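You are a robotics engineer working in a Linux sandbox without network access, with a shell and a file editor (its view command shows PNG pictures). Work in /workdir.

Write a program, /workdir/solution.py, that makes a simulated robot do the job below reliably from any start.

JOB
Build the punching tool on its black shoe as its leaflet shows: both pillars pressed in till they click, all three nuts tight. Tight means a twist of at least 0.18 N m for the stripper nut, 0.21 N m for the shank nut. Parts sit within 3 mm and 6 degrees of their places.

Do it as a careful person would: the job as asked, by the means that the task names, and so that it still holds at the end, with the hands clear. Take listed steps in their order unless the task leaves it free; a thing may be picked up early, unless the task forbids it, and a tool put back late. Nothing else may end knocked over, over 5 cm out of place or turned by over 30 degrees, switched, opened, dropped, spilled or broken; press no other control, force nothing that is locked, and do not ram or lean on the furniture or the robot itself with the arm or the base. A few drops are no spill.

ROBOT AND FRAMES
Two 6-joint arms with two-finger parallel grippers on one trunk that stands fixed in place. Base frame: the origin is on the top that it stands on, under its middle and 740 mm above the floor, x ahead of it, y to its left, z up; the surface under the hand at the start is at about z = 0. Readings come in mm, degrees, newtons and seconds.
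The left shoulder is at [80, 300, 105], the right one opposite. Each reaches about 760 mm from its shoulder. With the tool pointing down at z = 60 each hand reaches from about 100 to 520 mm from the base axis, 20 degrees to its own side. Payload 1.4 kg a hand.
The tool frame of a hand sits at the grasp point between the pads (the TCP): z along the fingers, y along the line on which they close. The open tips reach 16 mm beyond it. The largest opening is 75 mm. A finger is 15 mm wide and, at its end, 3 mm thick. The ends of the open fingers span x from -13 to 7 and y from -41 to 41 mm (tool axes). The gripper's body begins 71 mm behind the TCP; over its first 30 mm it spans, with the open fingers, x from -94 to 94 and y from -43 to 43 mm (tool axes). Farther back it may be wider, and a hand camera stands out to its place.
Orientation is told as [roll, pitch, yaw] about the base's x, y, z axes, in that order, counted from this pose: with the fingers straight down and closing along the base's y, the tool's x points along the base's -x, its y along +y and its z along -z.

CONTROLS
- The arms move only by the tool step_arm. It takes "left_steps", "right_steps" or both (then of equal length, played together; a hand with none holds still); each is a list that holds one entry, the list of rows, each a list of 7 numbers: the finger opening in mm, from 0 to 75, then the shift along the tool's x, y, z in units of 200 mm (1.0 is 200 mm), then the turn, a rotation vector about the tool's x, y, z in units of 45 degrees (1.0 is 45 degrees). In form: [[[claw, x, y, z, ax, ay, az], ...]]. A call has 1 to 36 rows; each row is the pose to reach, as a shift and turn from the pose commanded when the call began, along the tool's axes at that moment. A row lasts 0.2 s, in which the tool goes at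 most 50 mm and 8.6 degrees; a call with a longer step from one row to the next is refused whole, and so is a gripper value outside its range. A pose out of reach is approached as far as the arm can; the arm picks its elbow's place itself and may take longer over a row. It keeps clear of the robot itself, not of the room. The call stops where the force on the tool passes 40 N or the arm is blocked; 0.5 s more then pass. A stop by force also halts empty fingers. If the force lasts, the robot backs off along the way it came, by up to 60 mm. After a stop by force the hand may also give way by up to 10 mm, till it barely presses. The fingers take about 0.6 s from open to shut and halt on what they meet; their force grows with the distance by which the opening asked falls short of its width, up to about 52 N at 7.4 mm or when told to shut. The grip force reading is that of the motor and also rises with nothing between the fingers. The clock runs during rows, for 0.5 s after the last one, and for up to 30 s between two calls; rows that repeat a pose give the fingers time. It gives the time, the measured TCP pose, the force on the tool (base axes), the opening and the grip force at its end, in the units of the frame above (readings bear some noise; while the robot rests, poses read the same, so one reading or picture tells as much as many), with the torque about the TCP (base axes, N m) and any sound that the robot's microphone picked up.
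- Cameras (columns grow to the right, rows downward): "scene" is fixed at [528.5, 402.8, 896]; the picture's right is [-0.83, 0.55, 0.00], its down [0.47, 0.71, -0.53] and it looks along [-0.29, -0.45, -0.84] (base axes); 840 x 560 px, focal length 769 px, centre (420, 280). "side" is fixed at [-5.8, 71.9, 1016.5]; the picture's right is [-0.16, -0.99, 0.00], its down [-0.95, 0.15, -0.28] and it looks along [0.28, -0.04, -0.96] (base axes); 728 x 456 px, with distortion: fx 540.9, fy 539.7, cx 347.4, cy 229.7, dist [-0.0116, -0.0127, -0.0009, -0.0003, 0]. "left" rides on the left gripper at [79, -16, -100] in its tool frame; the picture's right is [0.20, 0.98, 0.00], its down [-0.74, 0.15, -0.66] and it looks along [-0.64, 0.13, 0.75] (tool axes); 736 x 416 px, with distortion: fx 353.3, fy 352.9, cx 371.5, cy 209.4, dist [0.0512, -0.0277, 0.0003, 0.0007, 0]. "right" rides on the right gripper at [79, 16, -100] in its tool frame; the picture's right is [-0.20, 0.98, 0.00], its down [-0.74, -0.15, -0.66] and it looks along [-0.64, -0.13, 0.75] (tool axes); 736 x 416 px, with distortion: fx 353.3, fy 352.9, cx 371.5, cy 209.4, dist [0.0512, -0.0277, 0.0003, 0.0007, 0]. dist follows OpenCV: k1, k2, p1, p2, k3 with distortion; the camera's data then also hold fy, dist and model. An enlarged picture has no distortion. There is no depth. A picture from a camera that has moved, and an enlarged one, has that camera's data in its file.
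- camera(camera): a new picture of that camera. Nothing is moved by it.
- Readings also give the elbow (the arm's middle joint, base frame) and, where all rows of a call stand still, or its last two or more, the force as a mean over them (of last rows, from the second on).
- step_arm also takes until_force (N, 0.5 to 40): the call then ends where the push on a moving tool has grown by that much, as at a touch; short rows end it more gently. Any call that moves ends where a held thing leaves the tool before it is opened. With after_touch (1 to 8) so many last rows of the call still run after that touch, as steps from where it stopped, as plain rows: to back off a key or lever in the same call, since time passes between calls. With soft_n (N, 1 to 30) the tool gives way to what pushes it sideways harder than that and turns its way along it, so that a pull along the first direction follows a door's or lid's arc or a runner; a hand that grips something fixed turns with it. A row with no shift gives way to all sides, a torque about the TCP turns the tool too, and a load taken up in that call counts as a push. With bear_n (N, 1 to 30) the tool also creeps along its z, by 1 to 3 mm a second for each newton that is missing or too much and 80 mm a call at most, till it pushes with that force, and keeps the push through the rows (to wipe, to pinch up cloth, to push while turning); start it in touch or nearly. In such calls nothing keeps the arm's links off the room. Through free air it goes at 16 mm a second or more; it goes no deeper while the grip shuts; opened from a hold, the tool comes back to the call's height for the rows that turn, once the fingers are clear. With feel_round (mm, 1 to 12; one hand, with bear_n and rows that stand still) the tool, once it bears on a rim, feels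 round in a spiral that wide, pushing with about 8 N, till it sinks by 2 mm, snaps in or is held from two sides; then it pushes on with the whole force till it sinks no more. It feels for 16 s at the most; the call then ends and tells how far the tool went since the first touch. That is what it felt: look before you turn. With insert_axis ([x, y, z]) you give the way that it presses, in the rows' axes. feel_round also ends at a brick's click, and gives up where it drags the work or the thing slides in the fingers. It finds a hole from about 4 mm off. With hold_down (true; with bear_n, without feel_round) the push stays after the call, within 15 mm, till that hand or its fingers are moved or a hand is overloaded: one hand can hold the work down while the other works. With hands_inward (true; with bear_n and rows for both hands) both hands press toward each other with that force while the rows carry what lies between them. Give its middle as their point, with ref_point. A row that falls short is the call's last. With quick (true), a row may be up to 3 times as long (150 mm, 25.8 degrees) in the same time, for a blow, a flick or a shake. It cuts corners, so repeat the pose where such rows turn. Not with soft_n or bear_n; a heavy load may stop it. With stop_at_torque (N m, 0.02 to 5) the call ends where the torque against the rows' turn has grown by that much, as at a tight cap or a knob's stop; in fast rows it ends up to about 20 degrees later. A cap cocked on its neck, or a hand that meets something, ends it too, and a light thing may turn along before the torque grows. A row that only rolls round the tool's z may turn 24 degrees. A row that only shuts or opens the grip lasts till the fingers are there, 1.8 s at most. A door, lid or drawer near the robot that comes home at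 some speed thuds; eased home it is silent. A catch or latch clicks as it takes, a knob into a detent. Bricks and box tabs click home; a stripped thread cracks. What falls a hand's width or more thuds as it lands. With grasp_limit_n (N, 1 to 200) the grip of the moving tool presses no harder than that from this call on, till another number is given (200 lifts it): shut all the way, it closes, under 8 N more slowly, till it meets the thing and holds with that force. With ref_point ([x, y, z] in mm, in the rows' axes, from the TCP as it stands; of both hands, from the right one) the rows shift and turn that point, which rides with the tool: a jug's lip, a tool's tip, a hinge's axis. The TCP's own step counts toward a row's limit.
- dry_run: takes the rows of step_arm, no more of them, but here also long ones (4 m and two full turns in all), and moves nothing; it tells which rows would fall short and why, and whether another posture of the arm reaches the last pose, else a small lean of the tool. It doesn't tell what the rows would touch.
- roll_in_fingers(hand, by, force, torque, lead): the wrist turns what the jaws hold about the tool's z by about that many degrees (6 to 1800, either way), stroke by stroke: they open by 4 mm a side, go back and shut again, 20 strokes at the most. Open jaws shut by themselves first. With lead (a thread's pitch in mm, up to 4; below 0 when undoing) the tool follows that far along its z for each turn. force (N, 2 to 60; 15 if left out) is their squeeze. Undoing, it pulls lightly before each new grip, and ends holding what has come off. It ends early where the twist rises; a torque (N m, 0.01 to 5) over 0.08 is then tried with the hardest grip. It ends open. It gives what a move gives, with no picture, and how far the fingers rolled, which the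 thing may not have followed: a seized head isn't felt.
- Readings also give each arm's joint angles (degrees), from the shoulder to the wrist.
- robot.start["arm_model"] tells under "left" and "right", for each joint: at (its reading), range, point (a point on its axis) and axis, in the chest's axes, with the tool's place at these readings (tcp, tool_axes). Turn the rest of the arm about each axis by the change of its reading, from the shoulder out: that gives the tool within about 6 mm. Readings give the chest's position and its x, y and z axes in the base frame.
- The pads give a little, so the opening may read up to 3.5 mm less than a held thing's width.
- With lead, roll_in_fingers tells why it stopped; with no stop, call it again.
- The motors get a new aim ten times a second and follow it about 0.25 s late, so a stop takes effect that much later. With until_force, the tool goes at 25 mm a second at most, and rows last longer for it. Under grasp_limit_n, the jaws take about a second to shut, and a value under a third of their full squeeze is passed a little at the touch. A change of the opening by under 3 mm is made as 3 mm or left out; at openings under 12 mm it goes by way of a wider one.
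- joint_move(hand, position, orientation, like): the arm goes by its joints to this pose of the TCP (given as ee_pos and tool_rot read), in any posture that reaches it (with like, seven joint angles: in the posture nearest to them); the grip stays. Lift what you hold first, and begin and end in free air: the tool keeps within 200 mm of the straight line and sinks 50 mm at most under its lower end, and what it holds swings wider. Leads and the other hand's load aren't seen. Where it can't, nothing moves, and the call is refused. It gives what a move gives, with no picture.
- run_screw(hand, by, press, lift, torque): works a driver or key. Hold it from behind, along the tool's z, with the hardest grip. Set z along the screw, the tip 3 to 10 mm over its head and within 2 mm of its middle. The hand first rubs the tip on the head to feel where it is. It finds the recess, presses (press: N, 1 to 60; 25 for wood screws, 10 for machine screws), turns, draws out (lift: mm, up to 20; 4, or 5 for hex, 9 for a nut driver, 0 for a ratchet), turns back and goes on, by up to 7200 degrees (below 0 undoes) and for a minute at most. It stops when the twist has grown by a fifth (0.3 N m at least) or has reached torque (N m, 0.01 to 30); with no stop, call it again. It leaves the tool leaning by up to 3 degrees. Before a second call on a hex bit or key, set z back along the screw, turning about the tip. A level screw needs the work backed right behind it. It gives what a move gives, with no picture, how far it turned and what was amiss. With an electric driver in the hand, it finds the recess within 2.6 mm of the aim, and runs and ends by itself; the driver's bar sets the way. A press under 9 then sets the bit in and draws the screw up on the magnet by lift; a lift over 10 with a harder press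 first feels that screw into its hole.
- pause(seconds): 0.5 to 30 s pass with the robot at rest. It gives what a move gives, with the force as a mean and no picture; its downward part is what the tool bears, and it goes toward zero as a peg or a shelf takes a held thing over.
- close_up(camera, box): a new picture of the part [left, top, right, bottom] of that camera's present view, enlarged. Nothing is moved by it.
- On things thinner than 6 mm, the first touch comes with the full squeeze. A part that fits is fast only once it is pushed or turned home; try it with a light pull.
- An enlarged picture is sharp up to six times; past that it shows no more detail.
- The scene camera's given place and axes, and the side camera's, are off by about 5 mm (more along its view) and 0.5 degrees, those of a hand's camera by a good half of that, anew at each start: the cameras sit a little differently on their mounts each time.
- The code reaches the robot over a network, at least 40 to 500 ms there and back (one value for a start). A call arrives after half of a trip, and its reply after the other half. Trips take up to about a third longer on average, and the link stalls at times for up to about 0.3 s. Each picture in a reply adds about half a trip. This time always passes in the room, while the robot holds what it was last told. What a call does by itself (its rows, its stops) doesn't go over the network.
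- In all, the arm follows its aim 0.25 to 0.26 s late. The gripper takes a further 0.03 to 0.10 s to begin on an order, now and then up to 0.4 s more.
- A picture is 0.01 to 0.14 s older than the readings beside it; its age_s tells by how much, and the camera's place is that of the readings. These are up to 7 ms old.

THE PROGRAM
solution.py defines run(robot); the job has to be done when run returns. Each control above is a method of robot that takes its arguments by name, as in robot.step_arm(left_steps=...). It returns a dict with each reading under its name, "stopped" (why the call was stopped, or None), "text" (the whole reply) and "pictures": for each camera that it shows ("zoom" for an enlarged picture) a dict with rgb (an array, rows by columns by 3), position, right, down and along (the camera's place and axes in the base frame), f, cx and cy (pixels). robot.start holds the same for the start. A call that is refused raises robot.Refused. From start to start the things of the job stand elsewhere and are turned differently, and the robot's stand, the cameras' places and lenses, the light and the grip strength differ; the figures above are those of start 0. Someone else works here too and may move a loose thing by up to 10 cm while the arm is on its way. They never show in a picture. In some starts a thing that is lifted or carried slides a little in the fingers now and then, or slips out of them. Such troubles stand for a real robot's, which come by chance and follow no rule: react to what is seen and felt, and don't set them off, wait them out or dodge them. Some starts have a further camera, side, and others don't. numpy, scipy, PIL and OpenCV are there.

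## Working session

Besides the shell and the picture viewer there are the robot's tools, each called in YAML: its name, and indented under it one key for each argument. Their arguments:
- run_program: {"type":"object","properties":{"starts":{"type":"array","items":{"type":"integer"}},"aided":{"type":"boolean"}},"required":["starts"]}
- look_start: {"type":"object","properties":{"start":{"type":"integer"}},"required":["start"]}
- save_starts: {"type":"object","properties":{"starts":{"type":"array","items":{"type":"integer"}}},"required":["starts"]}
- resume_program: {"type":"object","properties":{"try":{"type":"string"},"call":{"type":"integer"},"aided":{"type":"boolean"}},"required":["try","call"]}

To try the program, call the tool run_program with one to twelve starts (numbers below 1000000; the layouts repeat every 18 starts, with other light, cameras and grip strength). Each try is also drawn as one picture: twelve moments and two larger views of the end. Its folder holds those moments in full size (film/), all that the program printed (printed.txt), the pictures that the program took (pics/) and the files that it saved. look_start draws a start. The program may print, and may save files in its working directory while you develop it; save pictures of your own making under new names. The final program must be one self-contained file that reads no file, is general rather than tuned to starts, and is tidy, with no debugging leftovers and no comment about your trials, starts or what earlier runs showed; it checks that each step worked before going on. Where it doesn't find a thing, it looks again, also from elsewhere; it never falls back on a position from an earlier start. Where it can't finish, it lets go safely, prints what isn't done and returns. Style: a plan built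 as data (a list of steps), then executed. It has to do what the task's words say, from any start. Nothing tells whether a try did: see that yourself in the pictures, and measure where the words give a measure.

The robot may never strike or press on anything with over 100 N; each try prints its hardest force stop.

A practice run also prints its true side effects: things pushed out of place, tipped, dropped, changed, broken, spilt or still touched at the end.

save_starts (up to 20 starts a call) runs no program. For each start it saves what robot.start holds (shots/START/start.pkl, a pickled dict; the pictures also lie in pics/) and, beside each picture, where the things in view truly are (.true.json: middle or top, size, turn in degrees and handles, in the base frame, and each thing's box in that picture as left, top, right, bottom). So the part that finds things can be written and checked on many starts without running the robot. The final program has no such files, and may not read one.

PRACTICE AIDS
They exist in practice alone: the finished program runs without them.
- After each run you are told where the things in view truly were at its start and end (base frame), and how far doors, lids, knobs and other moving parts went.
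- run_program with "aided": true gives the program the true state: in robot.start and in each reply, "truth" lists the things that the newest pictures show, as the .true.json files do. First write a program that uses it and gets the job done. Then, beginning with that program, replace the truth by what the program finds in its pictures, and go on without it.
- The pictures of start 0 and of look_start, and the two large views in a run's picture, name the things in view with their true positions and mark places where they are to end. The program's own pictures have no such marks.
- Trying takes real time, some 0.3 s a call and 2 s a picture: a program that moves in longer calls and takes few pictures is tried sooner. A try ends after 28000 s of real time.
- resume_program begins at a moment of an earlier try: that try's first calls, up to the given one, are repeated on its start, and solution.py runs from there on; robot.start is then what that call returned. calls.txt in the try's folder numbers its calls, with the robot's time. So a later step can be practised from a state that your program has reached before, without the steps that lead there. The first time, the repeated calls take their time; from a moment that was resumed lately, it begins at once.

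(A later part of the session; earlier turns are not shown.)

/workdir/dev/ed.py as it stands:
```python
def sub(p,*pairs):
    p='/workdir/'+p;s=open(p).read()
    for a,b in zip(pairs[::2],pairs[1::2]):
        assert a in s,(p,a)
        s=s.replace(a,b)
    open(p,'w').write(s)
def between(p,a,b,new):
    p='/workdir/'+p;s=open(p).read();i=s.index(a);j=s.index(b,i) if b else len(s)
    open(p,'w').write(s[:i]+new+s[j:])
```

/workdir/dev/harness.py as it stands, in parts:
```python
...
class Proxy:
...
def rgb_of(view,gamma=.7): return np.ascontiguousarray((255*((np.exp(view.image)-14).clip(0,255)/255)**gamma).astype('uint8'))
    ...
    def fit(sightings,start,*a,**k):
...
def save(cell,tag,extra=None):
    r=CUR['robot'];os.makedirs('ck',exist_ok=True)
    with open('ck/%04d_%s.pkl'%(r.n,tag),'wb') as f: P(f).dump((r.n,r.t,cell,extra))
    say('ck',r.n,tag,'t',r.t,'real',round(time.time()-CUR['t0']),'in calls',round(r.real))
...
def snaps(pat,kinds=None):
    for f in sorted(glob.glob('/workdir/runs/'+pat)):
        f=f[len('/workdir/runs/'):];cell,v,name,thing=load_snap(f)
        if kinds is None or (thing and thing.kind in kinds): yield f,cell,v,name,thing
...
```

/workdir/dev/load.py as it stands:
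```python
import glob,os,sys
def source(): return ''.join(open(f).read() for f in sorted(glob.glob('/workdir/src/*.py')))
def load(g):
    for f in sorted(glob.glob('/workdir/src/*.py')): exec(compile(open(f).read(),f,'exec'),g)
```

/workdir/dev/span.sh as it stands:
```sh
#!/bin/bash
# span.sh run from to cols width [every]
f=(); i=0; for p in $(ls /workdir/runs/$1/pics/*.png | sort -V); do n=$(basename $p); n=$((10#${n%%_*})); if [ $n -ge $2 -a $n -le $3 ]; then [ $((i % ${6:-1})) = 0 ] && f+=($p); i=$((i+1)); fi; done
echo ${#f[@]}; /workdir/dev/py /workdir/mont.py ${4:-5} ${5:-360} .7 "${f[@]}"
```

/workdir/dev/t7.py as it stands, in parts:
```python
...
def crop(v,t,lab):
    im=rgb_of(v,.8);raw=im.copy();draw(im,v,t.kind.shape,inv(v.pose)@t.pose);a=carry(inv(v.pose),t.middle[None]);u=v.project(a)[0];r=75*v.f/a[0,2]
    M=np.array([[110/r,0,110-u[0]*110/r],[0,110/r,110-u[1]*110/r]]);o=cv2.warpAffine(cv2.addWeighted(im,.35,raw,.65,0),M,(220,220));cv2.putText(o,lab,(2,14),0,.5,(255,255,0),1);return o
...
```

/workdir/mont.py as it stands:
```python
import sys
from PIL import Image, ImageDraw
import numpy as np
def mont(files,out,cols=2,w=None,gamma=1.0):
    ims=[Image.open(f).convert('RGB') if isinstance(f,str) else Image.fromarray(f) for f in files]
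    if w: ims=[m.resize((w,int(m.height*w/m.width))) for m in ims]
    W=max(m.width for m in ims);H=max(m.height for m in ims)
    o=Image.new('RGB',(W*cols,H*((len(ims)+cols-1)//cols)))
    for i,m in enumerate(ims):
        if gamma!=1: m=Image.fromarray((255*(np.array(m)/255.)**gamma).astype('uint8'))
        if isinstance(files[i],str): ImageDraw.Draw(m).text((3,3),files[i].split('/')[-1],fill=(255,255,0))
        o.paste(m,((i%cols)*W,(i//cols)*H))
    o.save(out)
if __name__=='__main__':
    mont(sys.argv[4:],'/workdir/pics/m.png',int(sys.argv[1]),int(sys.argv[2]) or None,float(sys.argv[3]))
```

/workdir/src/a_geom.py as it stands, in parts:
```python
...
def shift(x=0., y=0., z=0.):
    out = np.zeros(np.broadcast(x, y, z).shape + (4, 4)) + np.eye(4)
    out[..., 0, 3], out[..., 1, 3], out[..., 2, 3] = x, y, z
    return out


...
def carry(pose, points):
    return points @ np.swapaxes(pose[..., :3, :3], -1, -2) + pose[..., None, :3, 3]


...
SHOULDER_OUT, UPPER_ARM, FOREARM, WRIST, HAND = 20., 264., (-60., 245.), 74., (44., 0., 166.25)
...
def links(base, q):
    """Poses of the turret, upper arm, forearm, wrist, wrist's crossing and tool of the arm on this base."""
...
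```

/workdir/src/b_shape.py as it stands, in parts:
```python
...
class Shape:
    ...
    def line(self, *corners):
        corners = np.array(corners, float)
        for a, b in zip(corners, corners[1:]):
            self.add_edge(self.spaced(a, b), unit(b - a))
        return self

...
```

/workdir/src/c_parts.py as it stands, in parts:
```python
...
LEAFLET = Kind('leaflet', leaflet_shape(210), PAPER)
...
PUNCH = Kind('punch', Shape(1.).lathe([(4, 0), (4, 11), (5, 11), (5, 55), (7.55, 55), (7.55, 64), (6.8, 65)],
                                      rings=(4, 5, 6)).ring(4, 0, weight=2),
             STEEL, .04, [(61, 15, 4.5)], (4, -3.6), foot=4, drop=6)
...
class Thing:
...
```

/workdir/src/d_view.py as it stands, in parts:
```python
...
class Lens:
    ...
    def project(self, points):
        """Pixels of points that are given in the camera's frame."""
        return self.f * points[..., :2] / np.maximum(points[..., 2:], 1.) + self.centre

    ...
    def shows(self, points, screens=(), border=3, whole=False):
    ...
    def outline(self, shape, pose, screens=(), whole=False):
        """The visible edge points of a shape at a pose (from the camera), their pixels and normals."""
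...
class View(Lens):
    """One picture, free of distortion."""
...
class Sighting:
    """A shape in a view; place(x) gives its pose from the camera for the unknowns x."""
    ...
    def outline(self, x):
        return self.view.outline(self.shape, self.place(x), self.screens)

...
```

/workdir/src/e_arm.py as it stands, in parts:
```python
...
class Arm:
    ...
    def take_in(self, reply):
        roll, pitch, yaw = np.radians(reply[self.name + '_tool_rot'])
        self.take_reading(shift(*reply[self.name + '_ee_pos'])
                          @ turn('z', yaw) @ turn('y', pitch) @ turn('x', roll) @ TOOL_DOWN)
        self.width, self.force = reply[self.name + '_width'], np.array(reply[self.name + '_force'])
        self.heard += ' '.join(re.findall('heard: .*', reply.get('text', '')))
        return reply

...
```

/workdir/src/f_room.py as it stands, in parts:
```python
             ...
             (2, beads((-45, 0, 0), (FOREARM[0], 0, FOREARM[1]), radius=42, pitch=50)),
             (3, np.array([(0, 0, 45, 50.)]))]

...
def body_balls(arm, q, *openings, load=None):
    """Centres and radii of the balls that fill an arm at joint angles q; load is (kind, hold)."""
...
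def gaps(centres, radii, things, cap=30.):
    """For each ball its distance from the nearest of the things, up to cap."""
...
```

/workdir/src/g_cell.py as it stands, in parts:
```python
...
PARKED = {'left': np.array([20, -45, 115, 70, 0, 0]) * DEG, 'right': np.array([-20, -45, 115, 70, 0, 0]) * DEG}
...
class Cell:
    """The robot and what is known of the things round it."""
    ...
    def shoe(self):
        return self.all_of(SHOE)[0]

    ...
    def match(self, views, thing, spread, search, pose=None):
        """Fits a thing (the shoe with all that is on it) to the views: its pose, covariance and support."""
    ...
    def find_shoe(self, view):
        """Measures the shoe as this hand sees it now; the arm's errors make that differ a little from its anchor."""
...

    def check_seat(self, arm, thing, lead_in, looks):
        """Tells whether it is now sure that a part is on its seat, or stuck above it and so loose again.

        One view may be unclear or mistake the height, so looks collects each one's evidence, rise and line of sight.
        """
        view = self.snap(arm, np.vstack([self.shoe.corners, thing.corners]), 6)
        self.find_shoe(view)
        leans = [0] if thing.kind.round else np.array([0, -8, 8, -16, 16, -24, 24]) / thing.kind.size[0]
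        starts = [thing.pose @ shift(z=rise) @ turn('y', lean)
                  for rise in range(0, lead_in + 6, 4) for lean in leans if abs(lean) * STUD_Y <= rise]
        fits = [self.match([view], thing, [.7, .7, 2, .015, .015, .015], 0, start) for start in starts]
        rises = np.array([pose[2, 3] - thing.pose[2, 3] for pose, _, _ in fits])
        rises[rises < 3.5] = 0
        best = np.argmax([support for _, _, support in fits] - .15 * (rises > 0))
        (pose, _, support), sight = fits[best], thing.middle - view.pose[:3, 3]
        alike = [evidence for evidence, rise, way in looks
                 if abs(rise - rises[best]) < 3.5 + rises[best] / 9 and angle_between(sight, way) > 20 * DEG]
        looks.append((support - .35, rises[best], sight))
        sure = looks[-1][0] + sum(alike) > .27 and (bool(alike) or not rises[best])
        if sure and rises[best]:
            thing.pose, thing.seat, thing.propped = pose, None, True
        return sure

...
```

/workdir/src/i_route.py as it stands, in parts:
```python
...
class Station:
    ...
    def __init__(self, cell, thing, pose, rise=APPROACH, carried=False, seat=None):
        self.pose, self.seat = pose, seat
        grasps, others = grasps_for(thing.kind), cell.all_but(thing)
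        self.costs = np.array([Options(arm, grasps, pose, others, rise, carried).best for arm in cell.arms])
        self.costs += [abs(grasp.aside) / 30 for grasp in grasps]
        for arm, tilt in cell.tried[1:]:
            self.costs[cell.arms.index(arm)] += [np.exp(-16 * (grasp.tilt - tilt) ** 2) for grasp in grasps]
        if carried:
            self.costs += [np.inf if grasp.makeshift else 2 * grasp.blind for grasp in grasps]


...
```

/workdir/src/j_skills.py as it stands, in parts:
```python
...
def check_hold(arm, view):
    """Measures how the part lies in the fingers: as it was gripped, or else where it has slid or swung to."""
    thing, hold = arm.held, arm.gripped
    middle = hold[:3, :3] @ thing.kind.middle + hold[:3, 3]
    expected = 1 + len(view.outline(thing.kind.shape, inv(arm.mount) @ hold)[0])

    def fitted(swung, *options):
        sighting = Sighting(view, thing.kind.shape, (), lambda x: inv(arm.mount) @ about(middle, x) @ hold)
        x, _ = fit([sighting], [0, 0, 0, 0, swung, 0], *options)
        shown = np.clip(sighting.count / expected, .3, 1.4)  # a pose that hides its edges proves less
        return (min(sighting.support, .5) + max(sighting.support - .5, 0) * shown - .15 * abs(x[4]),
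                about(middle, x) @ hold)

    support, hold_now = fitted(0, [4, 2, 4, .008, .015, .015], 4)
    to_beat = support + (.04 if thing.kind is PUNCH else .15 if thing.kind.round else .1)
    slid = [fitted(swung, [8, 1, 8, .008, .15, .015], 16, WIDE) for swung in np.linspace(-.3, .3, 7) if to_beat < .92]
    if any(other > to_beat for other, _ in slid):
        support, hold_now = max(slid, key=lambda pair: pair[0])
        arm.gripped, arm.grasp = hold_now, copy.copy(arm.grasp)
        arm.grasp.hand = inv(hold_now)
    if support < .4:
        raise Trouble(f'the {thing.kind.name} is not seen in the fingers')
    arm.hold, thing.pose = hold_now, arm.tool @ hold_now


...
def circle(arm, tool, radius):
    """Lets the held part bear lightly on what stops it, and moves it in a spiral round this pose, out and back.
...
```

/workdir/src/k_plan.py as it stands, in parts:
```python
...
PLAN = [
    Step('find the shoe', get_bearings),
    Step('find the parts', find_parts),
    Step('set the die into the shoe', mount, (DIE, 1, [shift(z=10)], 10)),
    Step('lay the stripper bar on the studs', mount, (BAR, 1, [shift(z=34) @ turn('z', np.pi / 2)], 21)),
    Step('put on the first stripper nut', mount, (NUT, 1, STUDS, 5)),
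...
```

View /workdir/pics/m.png

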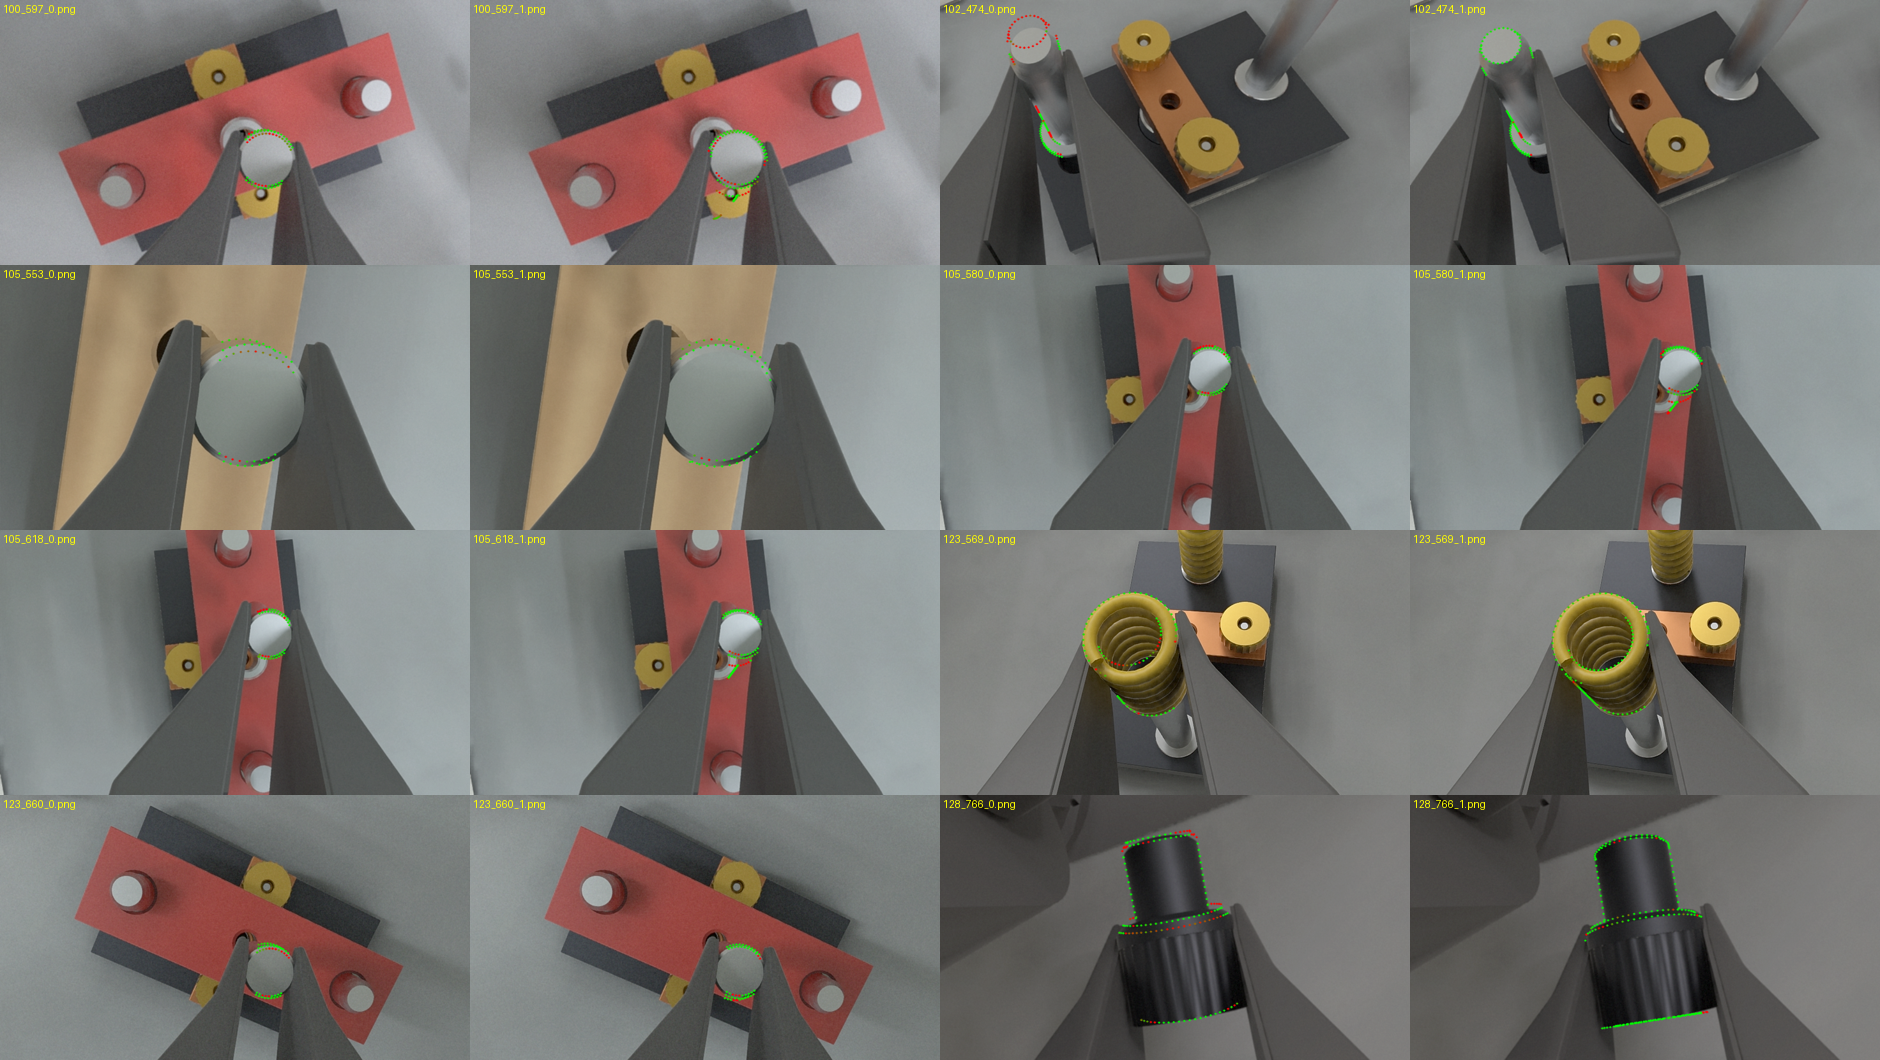

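```bash
cd /workdir && cat > /tmp/e.py <<'E'
from ed import *
sub('src/j_skills.py','''support + (.04 if thing.kind is PUNCH else''','''support + (.25 if arm.grasp.blind else .04 if thing.kind is PUNCH else''')
sub('src/i_route.py','2 * grasp.blind','4 * grasp.blind')
sub('src/g_cell.py','''    def check_seat(self, arm, thing, lead_in, looks):
''','''    def seen_through(self, view, thing):
        """The share of those edges on the shoe that the view shows though this fitted part should hide them."""
        back, others, hits = inv(view.pose), {self.shoe, *self.fitted()} - {thing}, [np.zeros(3)]
        for other in others:
            screens = [(part.kind.shape, back @ part.pose, .5) for part in others - {other}]
            sighting = Sighting(view, other.kind.shape, screens, lambda x, at=other.pose: back @ at @ shift(*x))
            x, _ = fit([sighting], np.zeros(3), [1, 1, 1])
            hidden = ~view.shows(sighting.outline(x)[1], [(thing.kind.shape, back @ thing.pose, -1.)])
            hits += [sighting.hits[hidden]] if sighting.support else []
        return np.concatenate(hits).mean()

    def check_seat(self, arm, thing, lead_in, looks):
''')
E
dev/py /tmp/e.py; cat > dev/seats.py <<'E'
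from harness import *
M=[s.arguments for s in PLAN if s.action is mount];D=collections.defaultdict(list)
for d in sorted(glob.glob('/workdir/runs/05[347]*'))[int(sys.argv[1])::2]:
  for f,cell,v,name,thing in itertools.chain(*(snaps(d.split('/')[-1]+'/snaps/*_%s.pkl'%t) for t in ('check_seat','go_in','press_home'))):
    try: cell.find_shoe(v)
    except Trouble: continue
    def sup(t): return cell.match([v],t,[.7,.7,2,.015,.015,.015],0,t.pose)[2],cell.seen_through(v,t),f
    if 'check' in f: D[thing.kind.name,'full'].append(sup(thing))
    for kind,count,seats,lead in M:
        if len(cell.fitted(kind))<count:
            s=[s for s in seats if not any(np.allclose(s[:2,3],t.seat[:2,3]) for t in cell.fitted(kind))][0]
            D[kind.name,'empty'].append(sup(Thing(kind,cell.shoe.pose@s)));break
pickle.dump(D,open('/tmp/s%s.pkl'%sys.argv[1],'wb'))
E
cat > dev/seats2.py <<'E'
import pickle,numpy as np
A,B=(pickle.load(open('/tmp/s%d.pkl'%k,'rb')) for k in(0,1))
for k in sorted(A):
    L=A[k]+B[k];a=np.array([l[:2] for l in L]);print('%-13s %-5s %3d'%(*k,len(L)),'sup',np.percentile(a[:,0],[0,10,50,90,100]).round(2),'through',np.percentile(a[:,1],[0,10,50,90,100]).round(2))
E
(dev/py /workdir/dev/seats.py 0 & dev/py /workdir/dev/seats.py 1; wait); dev/py /workdir/dev/seats2.py
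```

```text
die           full   23 sup [0.73 0.81 0.89 0.92 0.93] through [0.02 0.04 0.09 0.11 0.12]
pillar        empty  92 sup [0.   0.   0.22 0.36 0.6 ] through [0.   0.   0.68 0.84 0.89]
pillar        full   46 sup [0.72 0.83 0.91 0.97 0.99] through [0.03 0.07 0.12 0.21 0.45]
punch         empty  22 sup [0.15 0.2  0.34 0.49 0.57] through [0.22 0.47 0.51 0.7  0.78]
punch         full   20 sup [0.36 0.54 0.71 0.84 0.87] through [0.   0.01 0.16 0.28 0.34]
punch plate   empty  22 sup [0.18 0.25 0.33 0.48 0.52] through [0.63 0.69 0.76 0.82 0.83]
punch plate   full   22 sup [0.71 0.74 0.82 0.88 0.89] through [0.11 0.12 0.17 0.25 0.33]
shank nut     empty  20 sup [0.19 0.2  0.24 0.41 0.43] through [0.37 0.48 0.67 0.82 0.85]
shank nut     full   17 sup [0.64 0.73 0.81 0.89 0.91] through [0.3  0.3  0.35 0.38 0.46]
spring        empty  69 sup [0.   0.   0.37 0.49 0.69] through [0.   0.   0.77 0.88 0.93]
spring        full   45 sup [0.56 0.65 0.75 0.87 0.91] through [0.11 0.17 0.32 0.45 0.5 ]
stripper bar  empty  23 sup [0.17 0.19 0.27 0.39 0.48] through [0.79 0.81 0.87 0.9  0.93]
stripper bar  full   23 sup [0.88 0.88 0.93 0.95 0.96] through [0.11 0.15 0.23 0.32 0.39]
stripper nut  empty  69 sup [0.   0.13 0.23 0.38 0.47] through [0.   0.51 0.68 0.83 0.89]
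stripper nut  full   46 sup [0.52 0.61 0.71 0.78 0.85] through [0.18 0.25 0.37 0.43 0.5 ]
```

```bash
cd /workdir && grep -n -i "block\|stop" runs/063_start145/calls.txt runs/063_start151/calls.txt | head; awk '{printf "%s:%s:%s ", $1,$2,substr($4,1,1)}' runs/063_start145/calls.txt | cut -c 3000-5200
```

```text
452.4:s 266:452.8:d 267:456.4:s 268:456.8:c 269:457.7:d 270:458.2:d 271:459.7:s 272:461.9:s 273:466.9:s 274:468.2:s 275:471.5:s 276:473.6:s 277:478.6:s 278:479.9:s 279:483.3:s 280:485.2:s 281:489.7:s 282:491.0:s 283:494.5:s 284:496.4:s 285:500.9:s 286:502.3:s 287:505.6:s 288:507.7:s 289:512.2:s 290:513.6:s 291:516.9:s 292:519.2:s 293:524.1:s 294:525.5:s 295:528.8:s 296:531.0:s 297:536.5:s 298:537.8:s 299:541.1:s 300:543.2:s 301:547.7:s 302:548.8:s 303:552.3:s 304:554.4:s 305:559.8:s 306:561.1:s 307:564.6:s 308:565.9:s 309:567.2:s 310:568.6:s 311:569.9:s 312:571.3:s 313:572.6:s 314:573.9:s 315:575.2:s 316:575.6:d 317:577.1:s 318:578.3:d 319:581.8:s 320:583.2:s 321:583.5:d 322:586.5:s 323:586.9:c 324:588.8:d 325:590.9:s 326:592.7:s 327:593.1:d 328:594.6:s 329:595.0:c 330:595.8:d 331:598.4:s 332:598.8:d 333:599.1:c 334:600.1:d 335:601.5:s 336:601.9:c 337:602.8:d 338:603.9:s 339:605.8:s 340:606.9:j 341:608.3:s 342:608.6:d 343:610.9:s 344:611.2:c 345:612.5:d 346:615.8:s 347:616.3:d 348:619.6:s 349:620.0:c 350:621.1:d 351:621.5:d 352:622.8:s 353:624.7:s 354:629.7:s 355:631.2:s 356:634.5:s 357:636.7:s 358:641.6:s 359:642.9:s 360:646.4:s 361:648.5:s 362:653.5:s 363:654.8:s 364:658.1:s 365:660.1:s 366:664.7:s 367:666.1:s 368:669.4:s 369:671.5:s 370:676.1:s 371:677.4:s 372:680.7:s 373:682.7:s 374:687.2:s 375:688.6:s 376:692.0:s 377:694.1:s 378:699.5:s 379:700.8:s 380:704.3:s 381:706.4:s 382:710.6:s 383:711.9:s 384:715.2:s 385:717.2:s 386:722.1:s 387:723.4:s 388:726.7:s 389:728.8:s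 390:730.5:s 391:731.8:s 392:733.3:s 393:734.6:s 394:735.9:s 395:737.3:s 396:738.6:s 397:739.9:s 398:741.3:s 399:742.6:s 400:743.7:s 401:744.1:d 402:745.6:s 403:749.3:d 404:752.6:s 405:753.8:s 406:754.2:d 407:757.2:s 408:757.6:c 409:758.9:d 410:761.0:s 411:762.4:s 412:762.9:d 413:764.4:s 414:764.8:c 415:765.5:d 416:770.8:s 417:771.2:d 418:771.6:c 419:772.5:d 420:774.0:s 421:774.4:c 422:775.4:d 423:777.1:s 424:777.5:d 425:779.4:s 426:779.8:d 427:781.7:s 428:782.1:d 429:783.5:s 430:784.6:j 431:785.8:j 432:786.9:j 433:787.3:d 434:788.9:s 435:789.4:d 436:795.1:s 437:795.5:c 438:796.1:d 439:796.6:d 440:798.1:s 441:800.4:s 442:801.5:j 443:802.8:s 444:803.3:d 445:805.5:s 446:805.9:c 447:807.1:d 448:810.0
```

```bash
cd /workdir && cat > /tmp/q.py <<'E'
import pickle,numpy as np
A,B=(pickle.load(open('/tmp/s%d.pkl'%k,'rb')) for k in(0,1))
for k in sorted(A):
    L=A[k]+B[k];a=np.array([l[:2] for l in L]);e=a[:,0]-np.maximum(.35,a[:,1]);print('%-13s %-5s %3d'%(*k,len(L)),np.percentile(e,[0,10,25,50,90,100]).round(2))
E
dev/py /tmp/q.py; ls runs/063_start145/film; ls runs/063_start145/pics | grep png | sort -V | awk -F_ '$1>415&&$1<480' | tr '\n' ' '; for n in $(ls runs/063_start145/pics | grep json | sort -V | awk -F_ '$1>425&&$1<470'); do echo $n $(cat runs/063_start145/pics/$n); done; dev/span.sh 063_start145 420 475 4 460
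```

```text
die           full   23 [0.38 0.46 0.48 0.54 0.57 0.58]
pillar        empty  92 [-0.71 -0.6  -0.55 -0.44 -0.22  0.25]
pillar        full   46 [0.37 0.46 0.52 0.56 0.62 0.64]
punch         empty  22 [-0.34 -0.32 -0.26 -0.21 -0.03  0.09]
punch         full   20 [0.01 0.19 0.24 0.36 0.49 0.52]
punch plate   empty  22 [-0.65 -0.54 -0.46 -0.41 -0.29 -0.25]
punch plate   full   22 [0.36 0.39 0.44 0.47 0.53 0.54]
shank nut     empty  20 [-0.62 -0.57 -0.5  -0.38 -0.13 -0.09]
shank nut     full   17 [0.28 0.37 0.41 0.46 0.52 0.55]
spring        empty  69 [-0.58 -0.49 -0.42 -0.35 -0.29  0.21]
spring        full   45 [0.21 0.29 0.32 0.35 0.45 0.53]
stripper bar  empty  23 [-0.71 -0.68 -0.66 -0.62 -0.45 -0.39]
stripper bar  full   23 [0.53 0.53 0.56 0.58 0.6  0.61]
stripper nut  empty  69 [-0.74 -0.61 -0.5  -0.43 -0.26 -0.06]
stripper nut  full   46 [0.13 0.19 0.25 0.34 0.42 0.5 ]
00_0s.png
01_47s.png
02_85s.png
03_145s.png
04_230s.png
05_319s.png
06_441s.png
07_613s.png
08_798s.png
09_983s.png
10_1149s.png
11_1313s.png
456_zoom.png 462_zoom.png 466_zoom.png 469_zoom.png 456_zoom.json {"position": [-13.4, -143.0, 121.9], "right": [-0.3158, 0.9389, 0.1373], "down": [0.4343, 0.0144, 0.9006], "along": [0.8436, 0.3441, -0.4123], "f": 763.5, "cx": 378.8, "cy": 373.5, "age_s": 0.041}
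462_zoom.json {"position": [1.7, -141.3, 117.8], "right": [-0.3124, 0.9416, 0.1257], "down": [0.4319, 0.0229, 0.9016], "along": [0.8461, 0.336, -0.4139], "f": 897.3, "cx": 354.5, "cy": 226.6, "age_s": 0.037}
466_zoom.json {"position": [393.1, -56.3, 231.9], "right": [0.9565, 0.1799, -0.2299], "down": [0.0643, -0.8981, -0.435], "along": [-0.2847, 0.4013, -0.8705], "f": 587.4, "cx": 464.6, "cy": 140.0, "age_s": 0.054}
469_zoom.json {"position": [390.3, -57.8, 230.0], "right": [0.9617, 0.186, -0.2013], "down": [0.0791, -0.8915, -0.4461], "along": [-0.2625, 0.413, -0.8721], "f": 590.1, "cx": 479.6, "cy": 140.5, "age_s": 0.026}
4
```

View /workdir/pics/m.png

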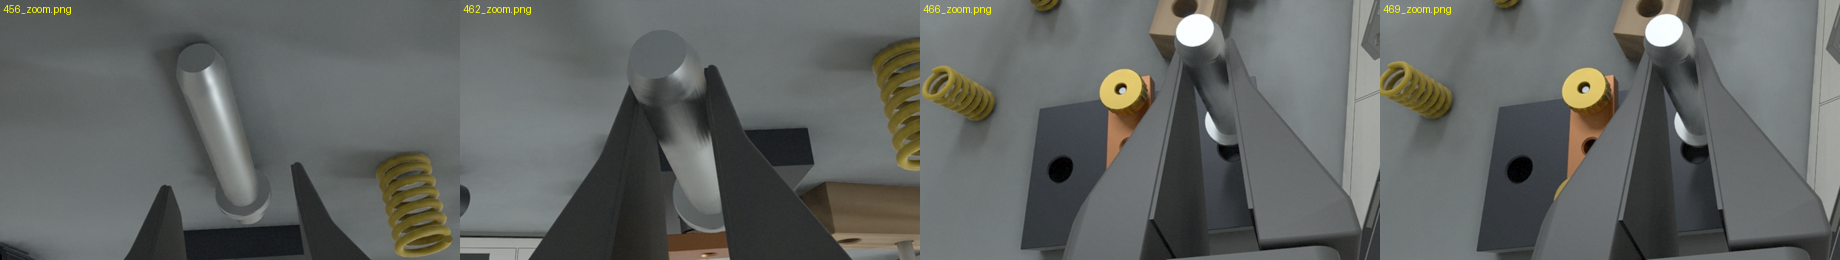

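```bash
cd /workdir && cat > /tmp/e.py <<'E'
from ed import *
sub('src/g_cell.py','''    def seen_through(self, view, thing):
        """The share of those edges on the shoe that the view shows though this fitted part should hide them."""''','''    def seen_through(self, view, thing, pose):
        """How well the view shows those edges on the shoe that a part at this pose should hide."""''',
'(thing.kind.shape, back @ thing.pose, -1.)','(thing.kind.shape, back @ pose, -1.)',
'looks.append((support - .35, rises[best], sight))','looks.append((support - max(.35, self.seen_through(view, thing, pose)), rises[best], sight))')
E
dev/py /tmp/e.py; sed -n 85,154p src/a_geom.py; cat > solution.py <<'E'
def run(robot):
    for k,v in robot.start.items():
        if k.startswith('right'): print(k,v)
    r=robot.camera(camera='scene')
    if 'side' in r['pictures'] or True:
        try: robot.camera(camera='side')
        except Exception: pass
E
```

```text
def angle_between(a, b):
    return np.arccos(np.clip(np.sum(unit(a) * unit(b), -1), -1, 1))


def beads(*corners, radius, pitch):
    """Balls (x, y, z, radius) along a line of corners."""
    corners = np.array(corners, float)
    rows = [np.linspace(a, b, 2 + int(norm(b - a) / pitch)) for a, b in zip(corners, corners[1:])]
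    points = np.unique(np.vstack(rows), axis=0)
    return np.c_[points, np.full(len(points), radius)]


def swing(a, b):
    """The smallest rotation that takes direction a to direction b."""
    return nudge(np.r_[0, 0, 0, unit(np.cross(a, b)) * angle_between(a, b)])


# ---------------------------------------------------------------- the arms' kinematics

SHOULDERS = {'left': np.array([60., 300., 105.]), 'right': np.array([60., -300., 105.])}
SHOULDER_OUT, UPPER_ARM, FOREARM, WRIST, HAND = 20., 264., (-60., 245.), 74., (44., 0., 166.25)
JOINT_LOW = np.array([-148, -88, 2, -88, -88, -118]) * DEG
JOINT_HIGH = np.array([148, 118, 175, 88, 88, 118]) * DEG
CAMERA_Y = {'left': -16, 'right': 16}
TOOL_DOWN = np.diag([-1., 1., -1., 1.])


def links(base, q):
    """Poses of the turret, upper arm, forearm, wrist, wrist's crossing and tool of the arm on this base."""
    q = np.moveaxis(np.asarray(q, float), -1, 0)
    turret = base @ turn('z', q[0])
    upper = turret @ shift(x=SHOULDER_OUT) @ turn('y', q[1])
    fore = upper @ shift(z=UPPER_ARM) @ turn('y', q[2])
    wrist = fore @ shift(x=FOREARM[0], z=FOREARM[1]) @ turn('y', q[3])
    crossing = wrist @ shift(z=WRIST) @ turn('x', q[4])
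    return turret, upper, fore, wrist, crossing, crossing @ turn('z', q[5]) @ shift(*HAND)


def forward(base, q):
    return links(base, q)[-1]


def joints_for(base, tool):
    """Joint angles (elbow up) for one tool pose or a stack; NaN where it is too far."""
    tool = inv(base) @ tool
    centre = tool[..., :3, 3] - tool[..., :3, :3] @ np.array(HAND)
    heading = np.arctan2(centre[..., 1], centre[..., 0])
    local = turn('z', -heading) @ tool
    pitch = np.arctan2(local[..., 0, 2], local[..., 2, 2]) % (2 * np.pi)
    out = np.hypot(centre[..., 0], centre[..., 1]) - SHOULDER_OUT - WRIST * np.sin(pitch)
    high = centre[..., 2] - WRIST * np.cos(pitch)
    fore = np.hypot(*FOREARM)
    cos = (out ** 2 + high ** 2 - UPPER_ARM ** 2 - fore ** 2) / (2 * UPPER_ARM * fore)
    bend = np.arccos(np.where(abs(cos) <= 1, cos, np.nan))
    lean = np.arctan2(out, high) - np.arctan2(fore * np.sin(bend), UPPER_ARM + fore * cos)
    elbow = bend + np.arctan2(-FOREARM[0], FOREARM[1])
    return np.stack([heading, lean, elbow, pitch - lean - elbow,
                     -np.arcsin(np.clip(local[..., 1, 2], -1, 1)),
                     np.arctan2(local[..., 1, 0], local[..., 1, 1])], -1)


def joint_room(q):
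    """How far the nearest joint is from its end; a stretched elbow and a wrist over the shoulder count as ends."""
    lean, slope, pitch = np.moveaxis(np.cumsum(q[..., 1:4], -1), -1, 0)
    out = (SHOULDER_OUT + UPPER_ARM * np.sin(lean) + FOREARM[0] * np.cos(slope) + FOREARM[1] * np.sin(slope)
           + WRIST * np.sin(pitch))
    room = np.minimum(np.minimum(q - JOINT_LOW, JOINT_HIGH - q).min(-1), (out - 55) / 4 * DEG)
    return np.nan_to_num(np.minimum(room, (q[..., 2] - 24 * DEG) / 2), nan=-1.)
```

resume_program:
  try: "063_start145"
  call: 429

```text
start 145: the program ran to its end; ended at 785 s after 2 calls; force stops 0; side effects: punch pillar2 is still touched; picture: runs/065_start145/film.png
truly, at the start (base frame, mm): die shoe middle [295.0, -7.0, 28.0], turned -164.0 degrees; die spring middle [159.0, 119.0, 22.0], turned 37.0 degrees; die spring middle [143.0, 15.0, 22.0], turned 134.0 degrees; round die middle [382.0, 171.0, 11.0], turned 156.0 degrees; stripper bar middle [-10.0, -200.0, 5.0], turned 168.0 degrees; punch plate middle [262.0, -430.0, 13.0], turned -9.0 degrees; round punch middle [300.0, 145.0, 37.0], turned -90.0 degrees; guide pillar middle [343.0, 178.0, 11.0], turned 162.0 degrees; stripper nut middle [334.0, -258.0, 7.0], turned 46.0 degrees; guide pillar middle [136.0, -80.0, 11.0], turned -148.0 degrees; stripper nut middle [185.0, -158.0, 7.0], turned 145.0 degrees; shank nut middle [289.0, -159.0, 15.0], turned -136.0 degrees; round stone middle [284.0, 322.0, 10.0], turned -90.0 degrees; hexagon stone middle [286.0, 378.0, 9.0], turned -76.0 degrees; small round stone middle [232.0, 350.0, 9.0], turned -90.0 degrees; hexagon stone middle [178.0, 320.0, 9.0], turned -50.0 degrees
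truly, at the end (base frame, mm): die shoe middle [295.0, -7.0, 28.0], turned -164.0 degrees; die spring middle [159.0, 119.0, 22.0], turned 37.0 degrees; die spring middle [143.0, 15.0, 22.0], turned 134.0 degrees; round die middle [295.0, -8.0, 21.0], turned 22.0 degrees; stripper bar middle [295.0, -7.0, 39.0], turned 17.0 degrees; punch plate middle [262.0, -430.0, 13.0], turned -9.0 degrees; round punch middle [300.0, 145.0, 37.0], turned -90.0 degrees; guide pillar middle [343.0, 178.0, 11.0], turned 162.0 degrees; stripper nut middle [304.0, -36.0, 51.0], turned 57.0 degrees; guide pillar middle [355.0, 12.0, 77.0], turned -73.0 degrees; stripper nut middle [287.0, 21.0, 51.0], turned 89.0 degrees; shank nut middle [289.0, -159.0, 15.0], turned -136.0 degrees; punching tool leaflet middle [516.0, -50.0, 133.0], turned -89.0 degrees; small round stone middle [232.0, 350.0, 9.0], turned -90.0 degrees; square stone middle [180.0, 380.0, 9.0], turned -70.0 degrees; hexagon stone middle [178.0, 320.0, 9.0], turned -50.0 degrees
right_ee_pos [359.1, -0.4, 112.5]
right_tool_rot [2.2, 67.3, -72.3]
right_force [-0.8, 0.5, -0.8]
right_ft_torque [-0.02, -0.04, -0.03]
right_width 15.0
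right_grip_force 56.3
right_joint angles [21.4, 26.5, 0.0, 109.2, 29.8, 23.4, 104.7]
right_elbow [188.0, -250.0, 340.9]
right joints allow a turn about the tool's z of [10.0, -230.0]
```

```bash
cd /workdir && ls runs/065_start145/* && dev/py /workdir/mont.py 2 900 .8 /workdir/runs/065_start145/film/$(ls runs/065_start145/film | tail -1) $(ls /workdir/runs/065_start145/pics/*s[ci]*.png | tail -2)
```

```text
runs/065_start145/calls.txt
runs/065_start145/film.png
runs/065_start145/printed.txt
runs/065_start145/solution.py

runs/065_start145/film:
00_0s.png
01_32s.png
02_74s.png
03_96s.png
04_127s.png
05_204s.png
06_258s.png
07_355s.png
08_441s.png
09_552s.png
10_757s.png
11_785s.png

runs/065_start145/pics:
479_scene.json
479_scene.png
480_side.json
480_side.png
```

View /workdir/pics/m.png

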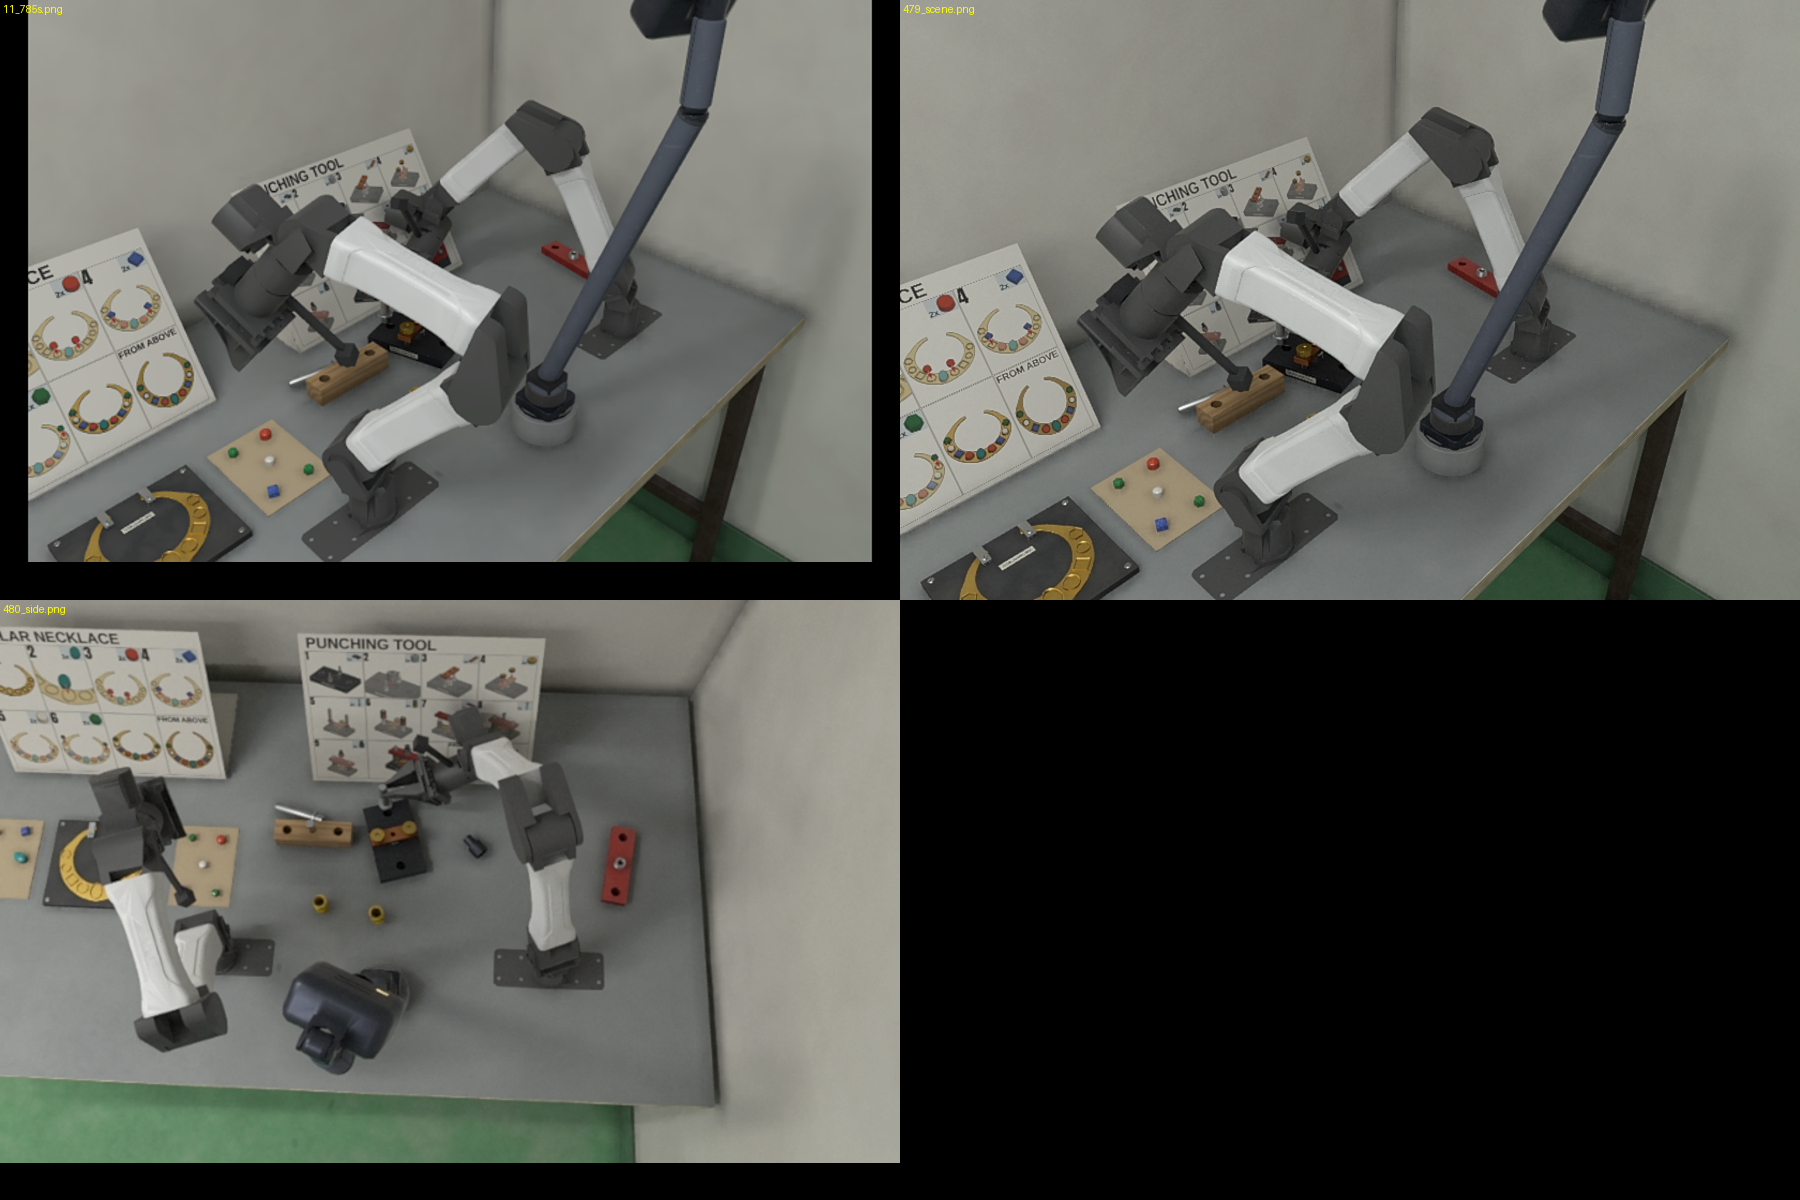

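```bash
cd /workdir && cat > dev/p7.py <<'E'
from harness import *
for st in (145,148,4):
  print(st,{(t['name'],tuple(t['centre']),t['yaw']) for f in glob.glob(f'/workdir/shots/{st}/pics/*.true.json') for t in json.load(open(f))['things'] if 'leaflet' in t['name']})
class R: start=pickle.load(open('/workdir/shots/145/start.pkl','rb'))
c=Cell(R);L,a=c.arms
a.take_in(dict(right_tool_rot=[2.2,67.3,-72.3],right_ee_pos=[359.1,-.4,112.5],right_width=15,right_force=[0,0,0]));L.motors=PARKED['left']
lf=Thing(LEAFLET,shift(415,-54));ce,ra=body_balls(a,a.joints,15);g=gaps(ce,ra,[lf]);k=np.argsort(g)[:4];print(g[k],ce[k],ra[k],np.degrees(a.joints))
ims=[]
for n,boxes in(('479_scene',[(150,160,350,370),(330,120,500,300)]),('480_side',[(40,110,180,260),(310,60,450,210)])):
    f='/workdir/runs/065_start145/pics/'+n;d=json.load(open(f+'.json'));d['rgb']=np.array(Image.open(f+'.png').convert('RGB'));v=View(d);im=cv2.resize(rgb_of(v),None,fx=4,fy=4,interpolation=cv2.INTER_CUBIC)
    for arm in c.arms:
        ce,ra=body_balls(arm,arm.joints,15);p=carry(inv(v.pose),ce)
        for u,r,z in zip(v.project(p),ra,p[:,2]):
            if r>20: cv2.circle(im,tuple((4*u+1.5).astype(int).tolist()),int(4*r*v.f/z),(255,0,0) if r==50 else (0,255,0),1)
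        W=links(arm.base,arm.joints)[4];u=(4*v.project(carry(inv(v.pose)@W,np.array([[0,0,0],[-100.,0,0],[0,0,-74]])))+1.5).astype(int).tolist();cv2.line(im,u[0],u[1],(255,255,0),1);cv2.line(im,u[0],u[2],(0,255,255),1)
    for b in boxes: p='/tmp/%s%d.png'%(n,b[0]);Image.fromarray(im).crop([4*x for x in b]).save(p);ims.append(p)
os.system('/workdir/dev/py /workdir/mont.py 4 470 1 '+' '.join(ims))
E
dev/py /workdir/dev/p7.py
```

```text
145 set()
148 set()
4 set()
[12.7  13.07 21.53 21.9 ] [[ 420.19 -105.33   71.49]
 [ 415.81  -89.33   64.51]
 [ 418.4   -99.39   86.24]
 [ 414.02  -83.39   79.26]] [18. 18. 18. 18.] [ 21.34  26.56 109.37  30.05 -66.44 104.66]
```

View /workdir/pics/m.png

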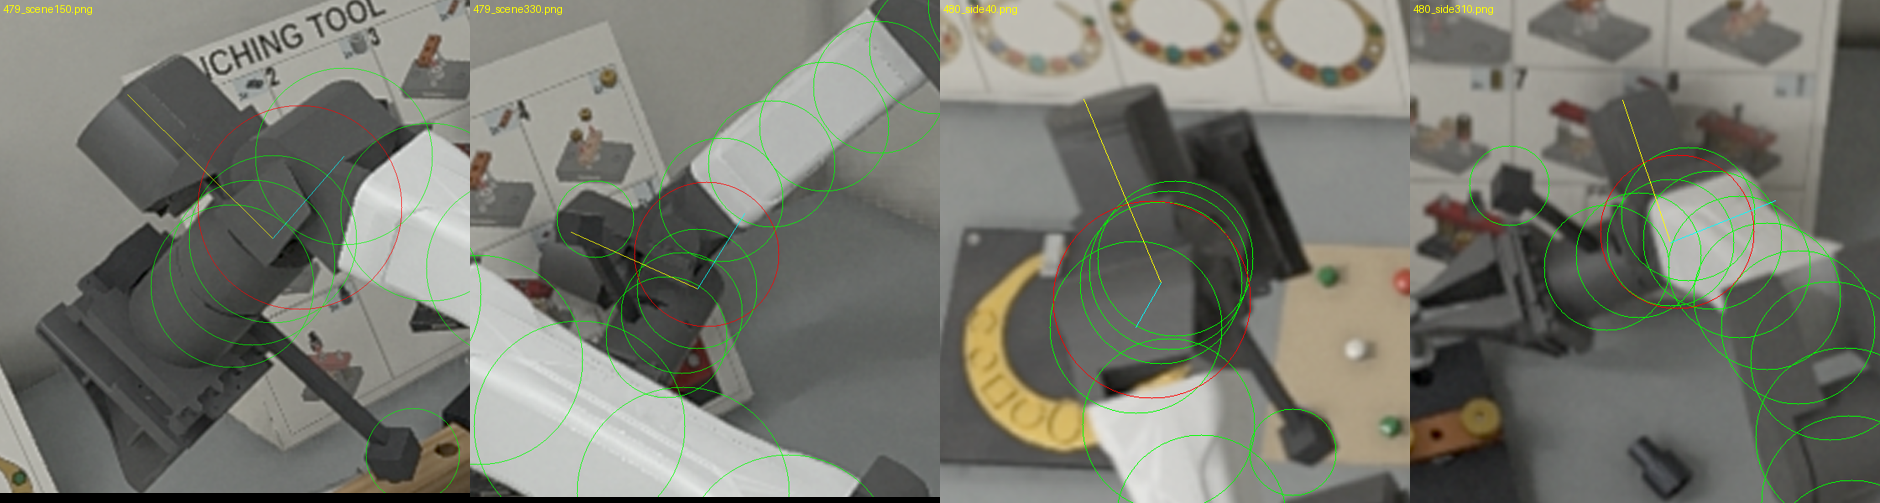

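```bash
cd /workdir && cat > /tmp/e.py <<'E'
from ed import *
sub('src/f_room.py','''(3, np.array([(0, 0, 45, 50.)]))]''','''(3, np.array([(0, 0, 45, 50), (-48, 0, WRIST, 36), (-72, 0, WRIST, 39)]))]''')
E
dev/py /tmp/e.py; cat dev/plans.sh; cat > dev/moved.py <<'E'
import sys,glob,numpy as np,os
from PIL import Image
ims=[]
for d in sorted(sum((glob.glob('/workdir/runs/%s_start*'%r) for r in sys.argv[1:]),[])):
    f=sorted(glob.glob(d+'/film/*.png'));a,b=(np.array(Image.open(x).convert('L')) for x in (f[0],f[-1]))
    p='/tmp/%s.png'%d.split('start')[1];Image.fromarray(np.dstack([a,b,b])).save(p);ims.append(p)
os.system('/workdir/dev/py /workdir/mont.py %d %d .8 '%((5,385) if len(ims)>12 else (4,480))+' '.join(ims))
E
dev/py /workdir/dev/moved.py 055 063
```

```text
#!/bin/bash
cd /workdir/runs; for l in "$@"; do ls -d */ck/*_s02.pkl | awk -F'start|/' -v l=$l '($2+0)%18==l{p=$0} END{if(p)print p}'; done | xargs -P2 -I{} sh -c 'echo {} $(/workdir/dev/py /workdir/dev/t14.py {} 2>&1 | tail -1)' | sed 's/.ck.*pkl//'
```

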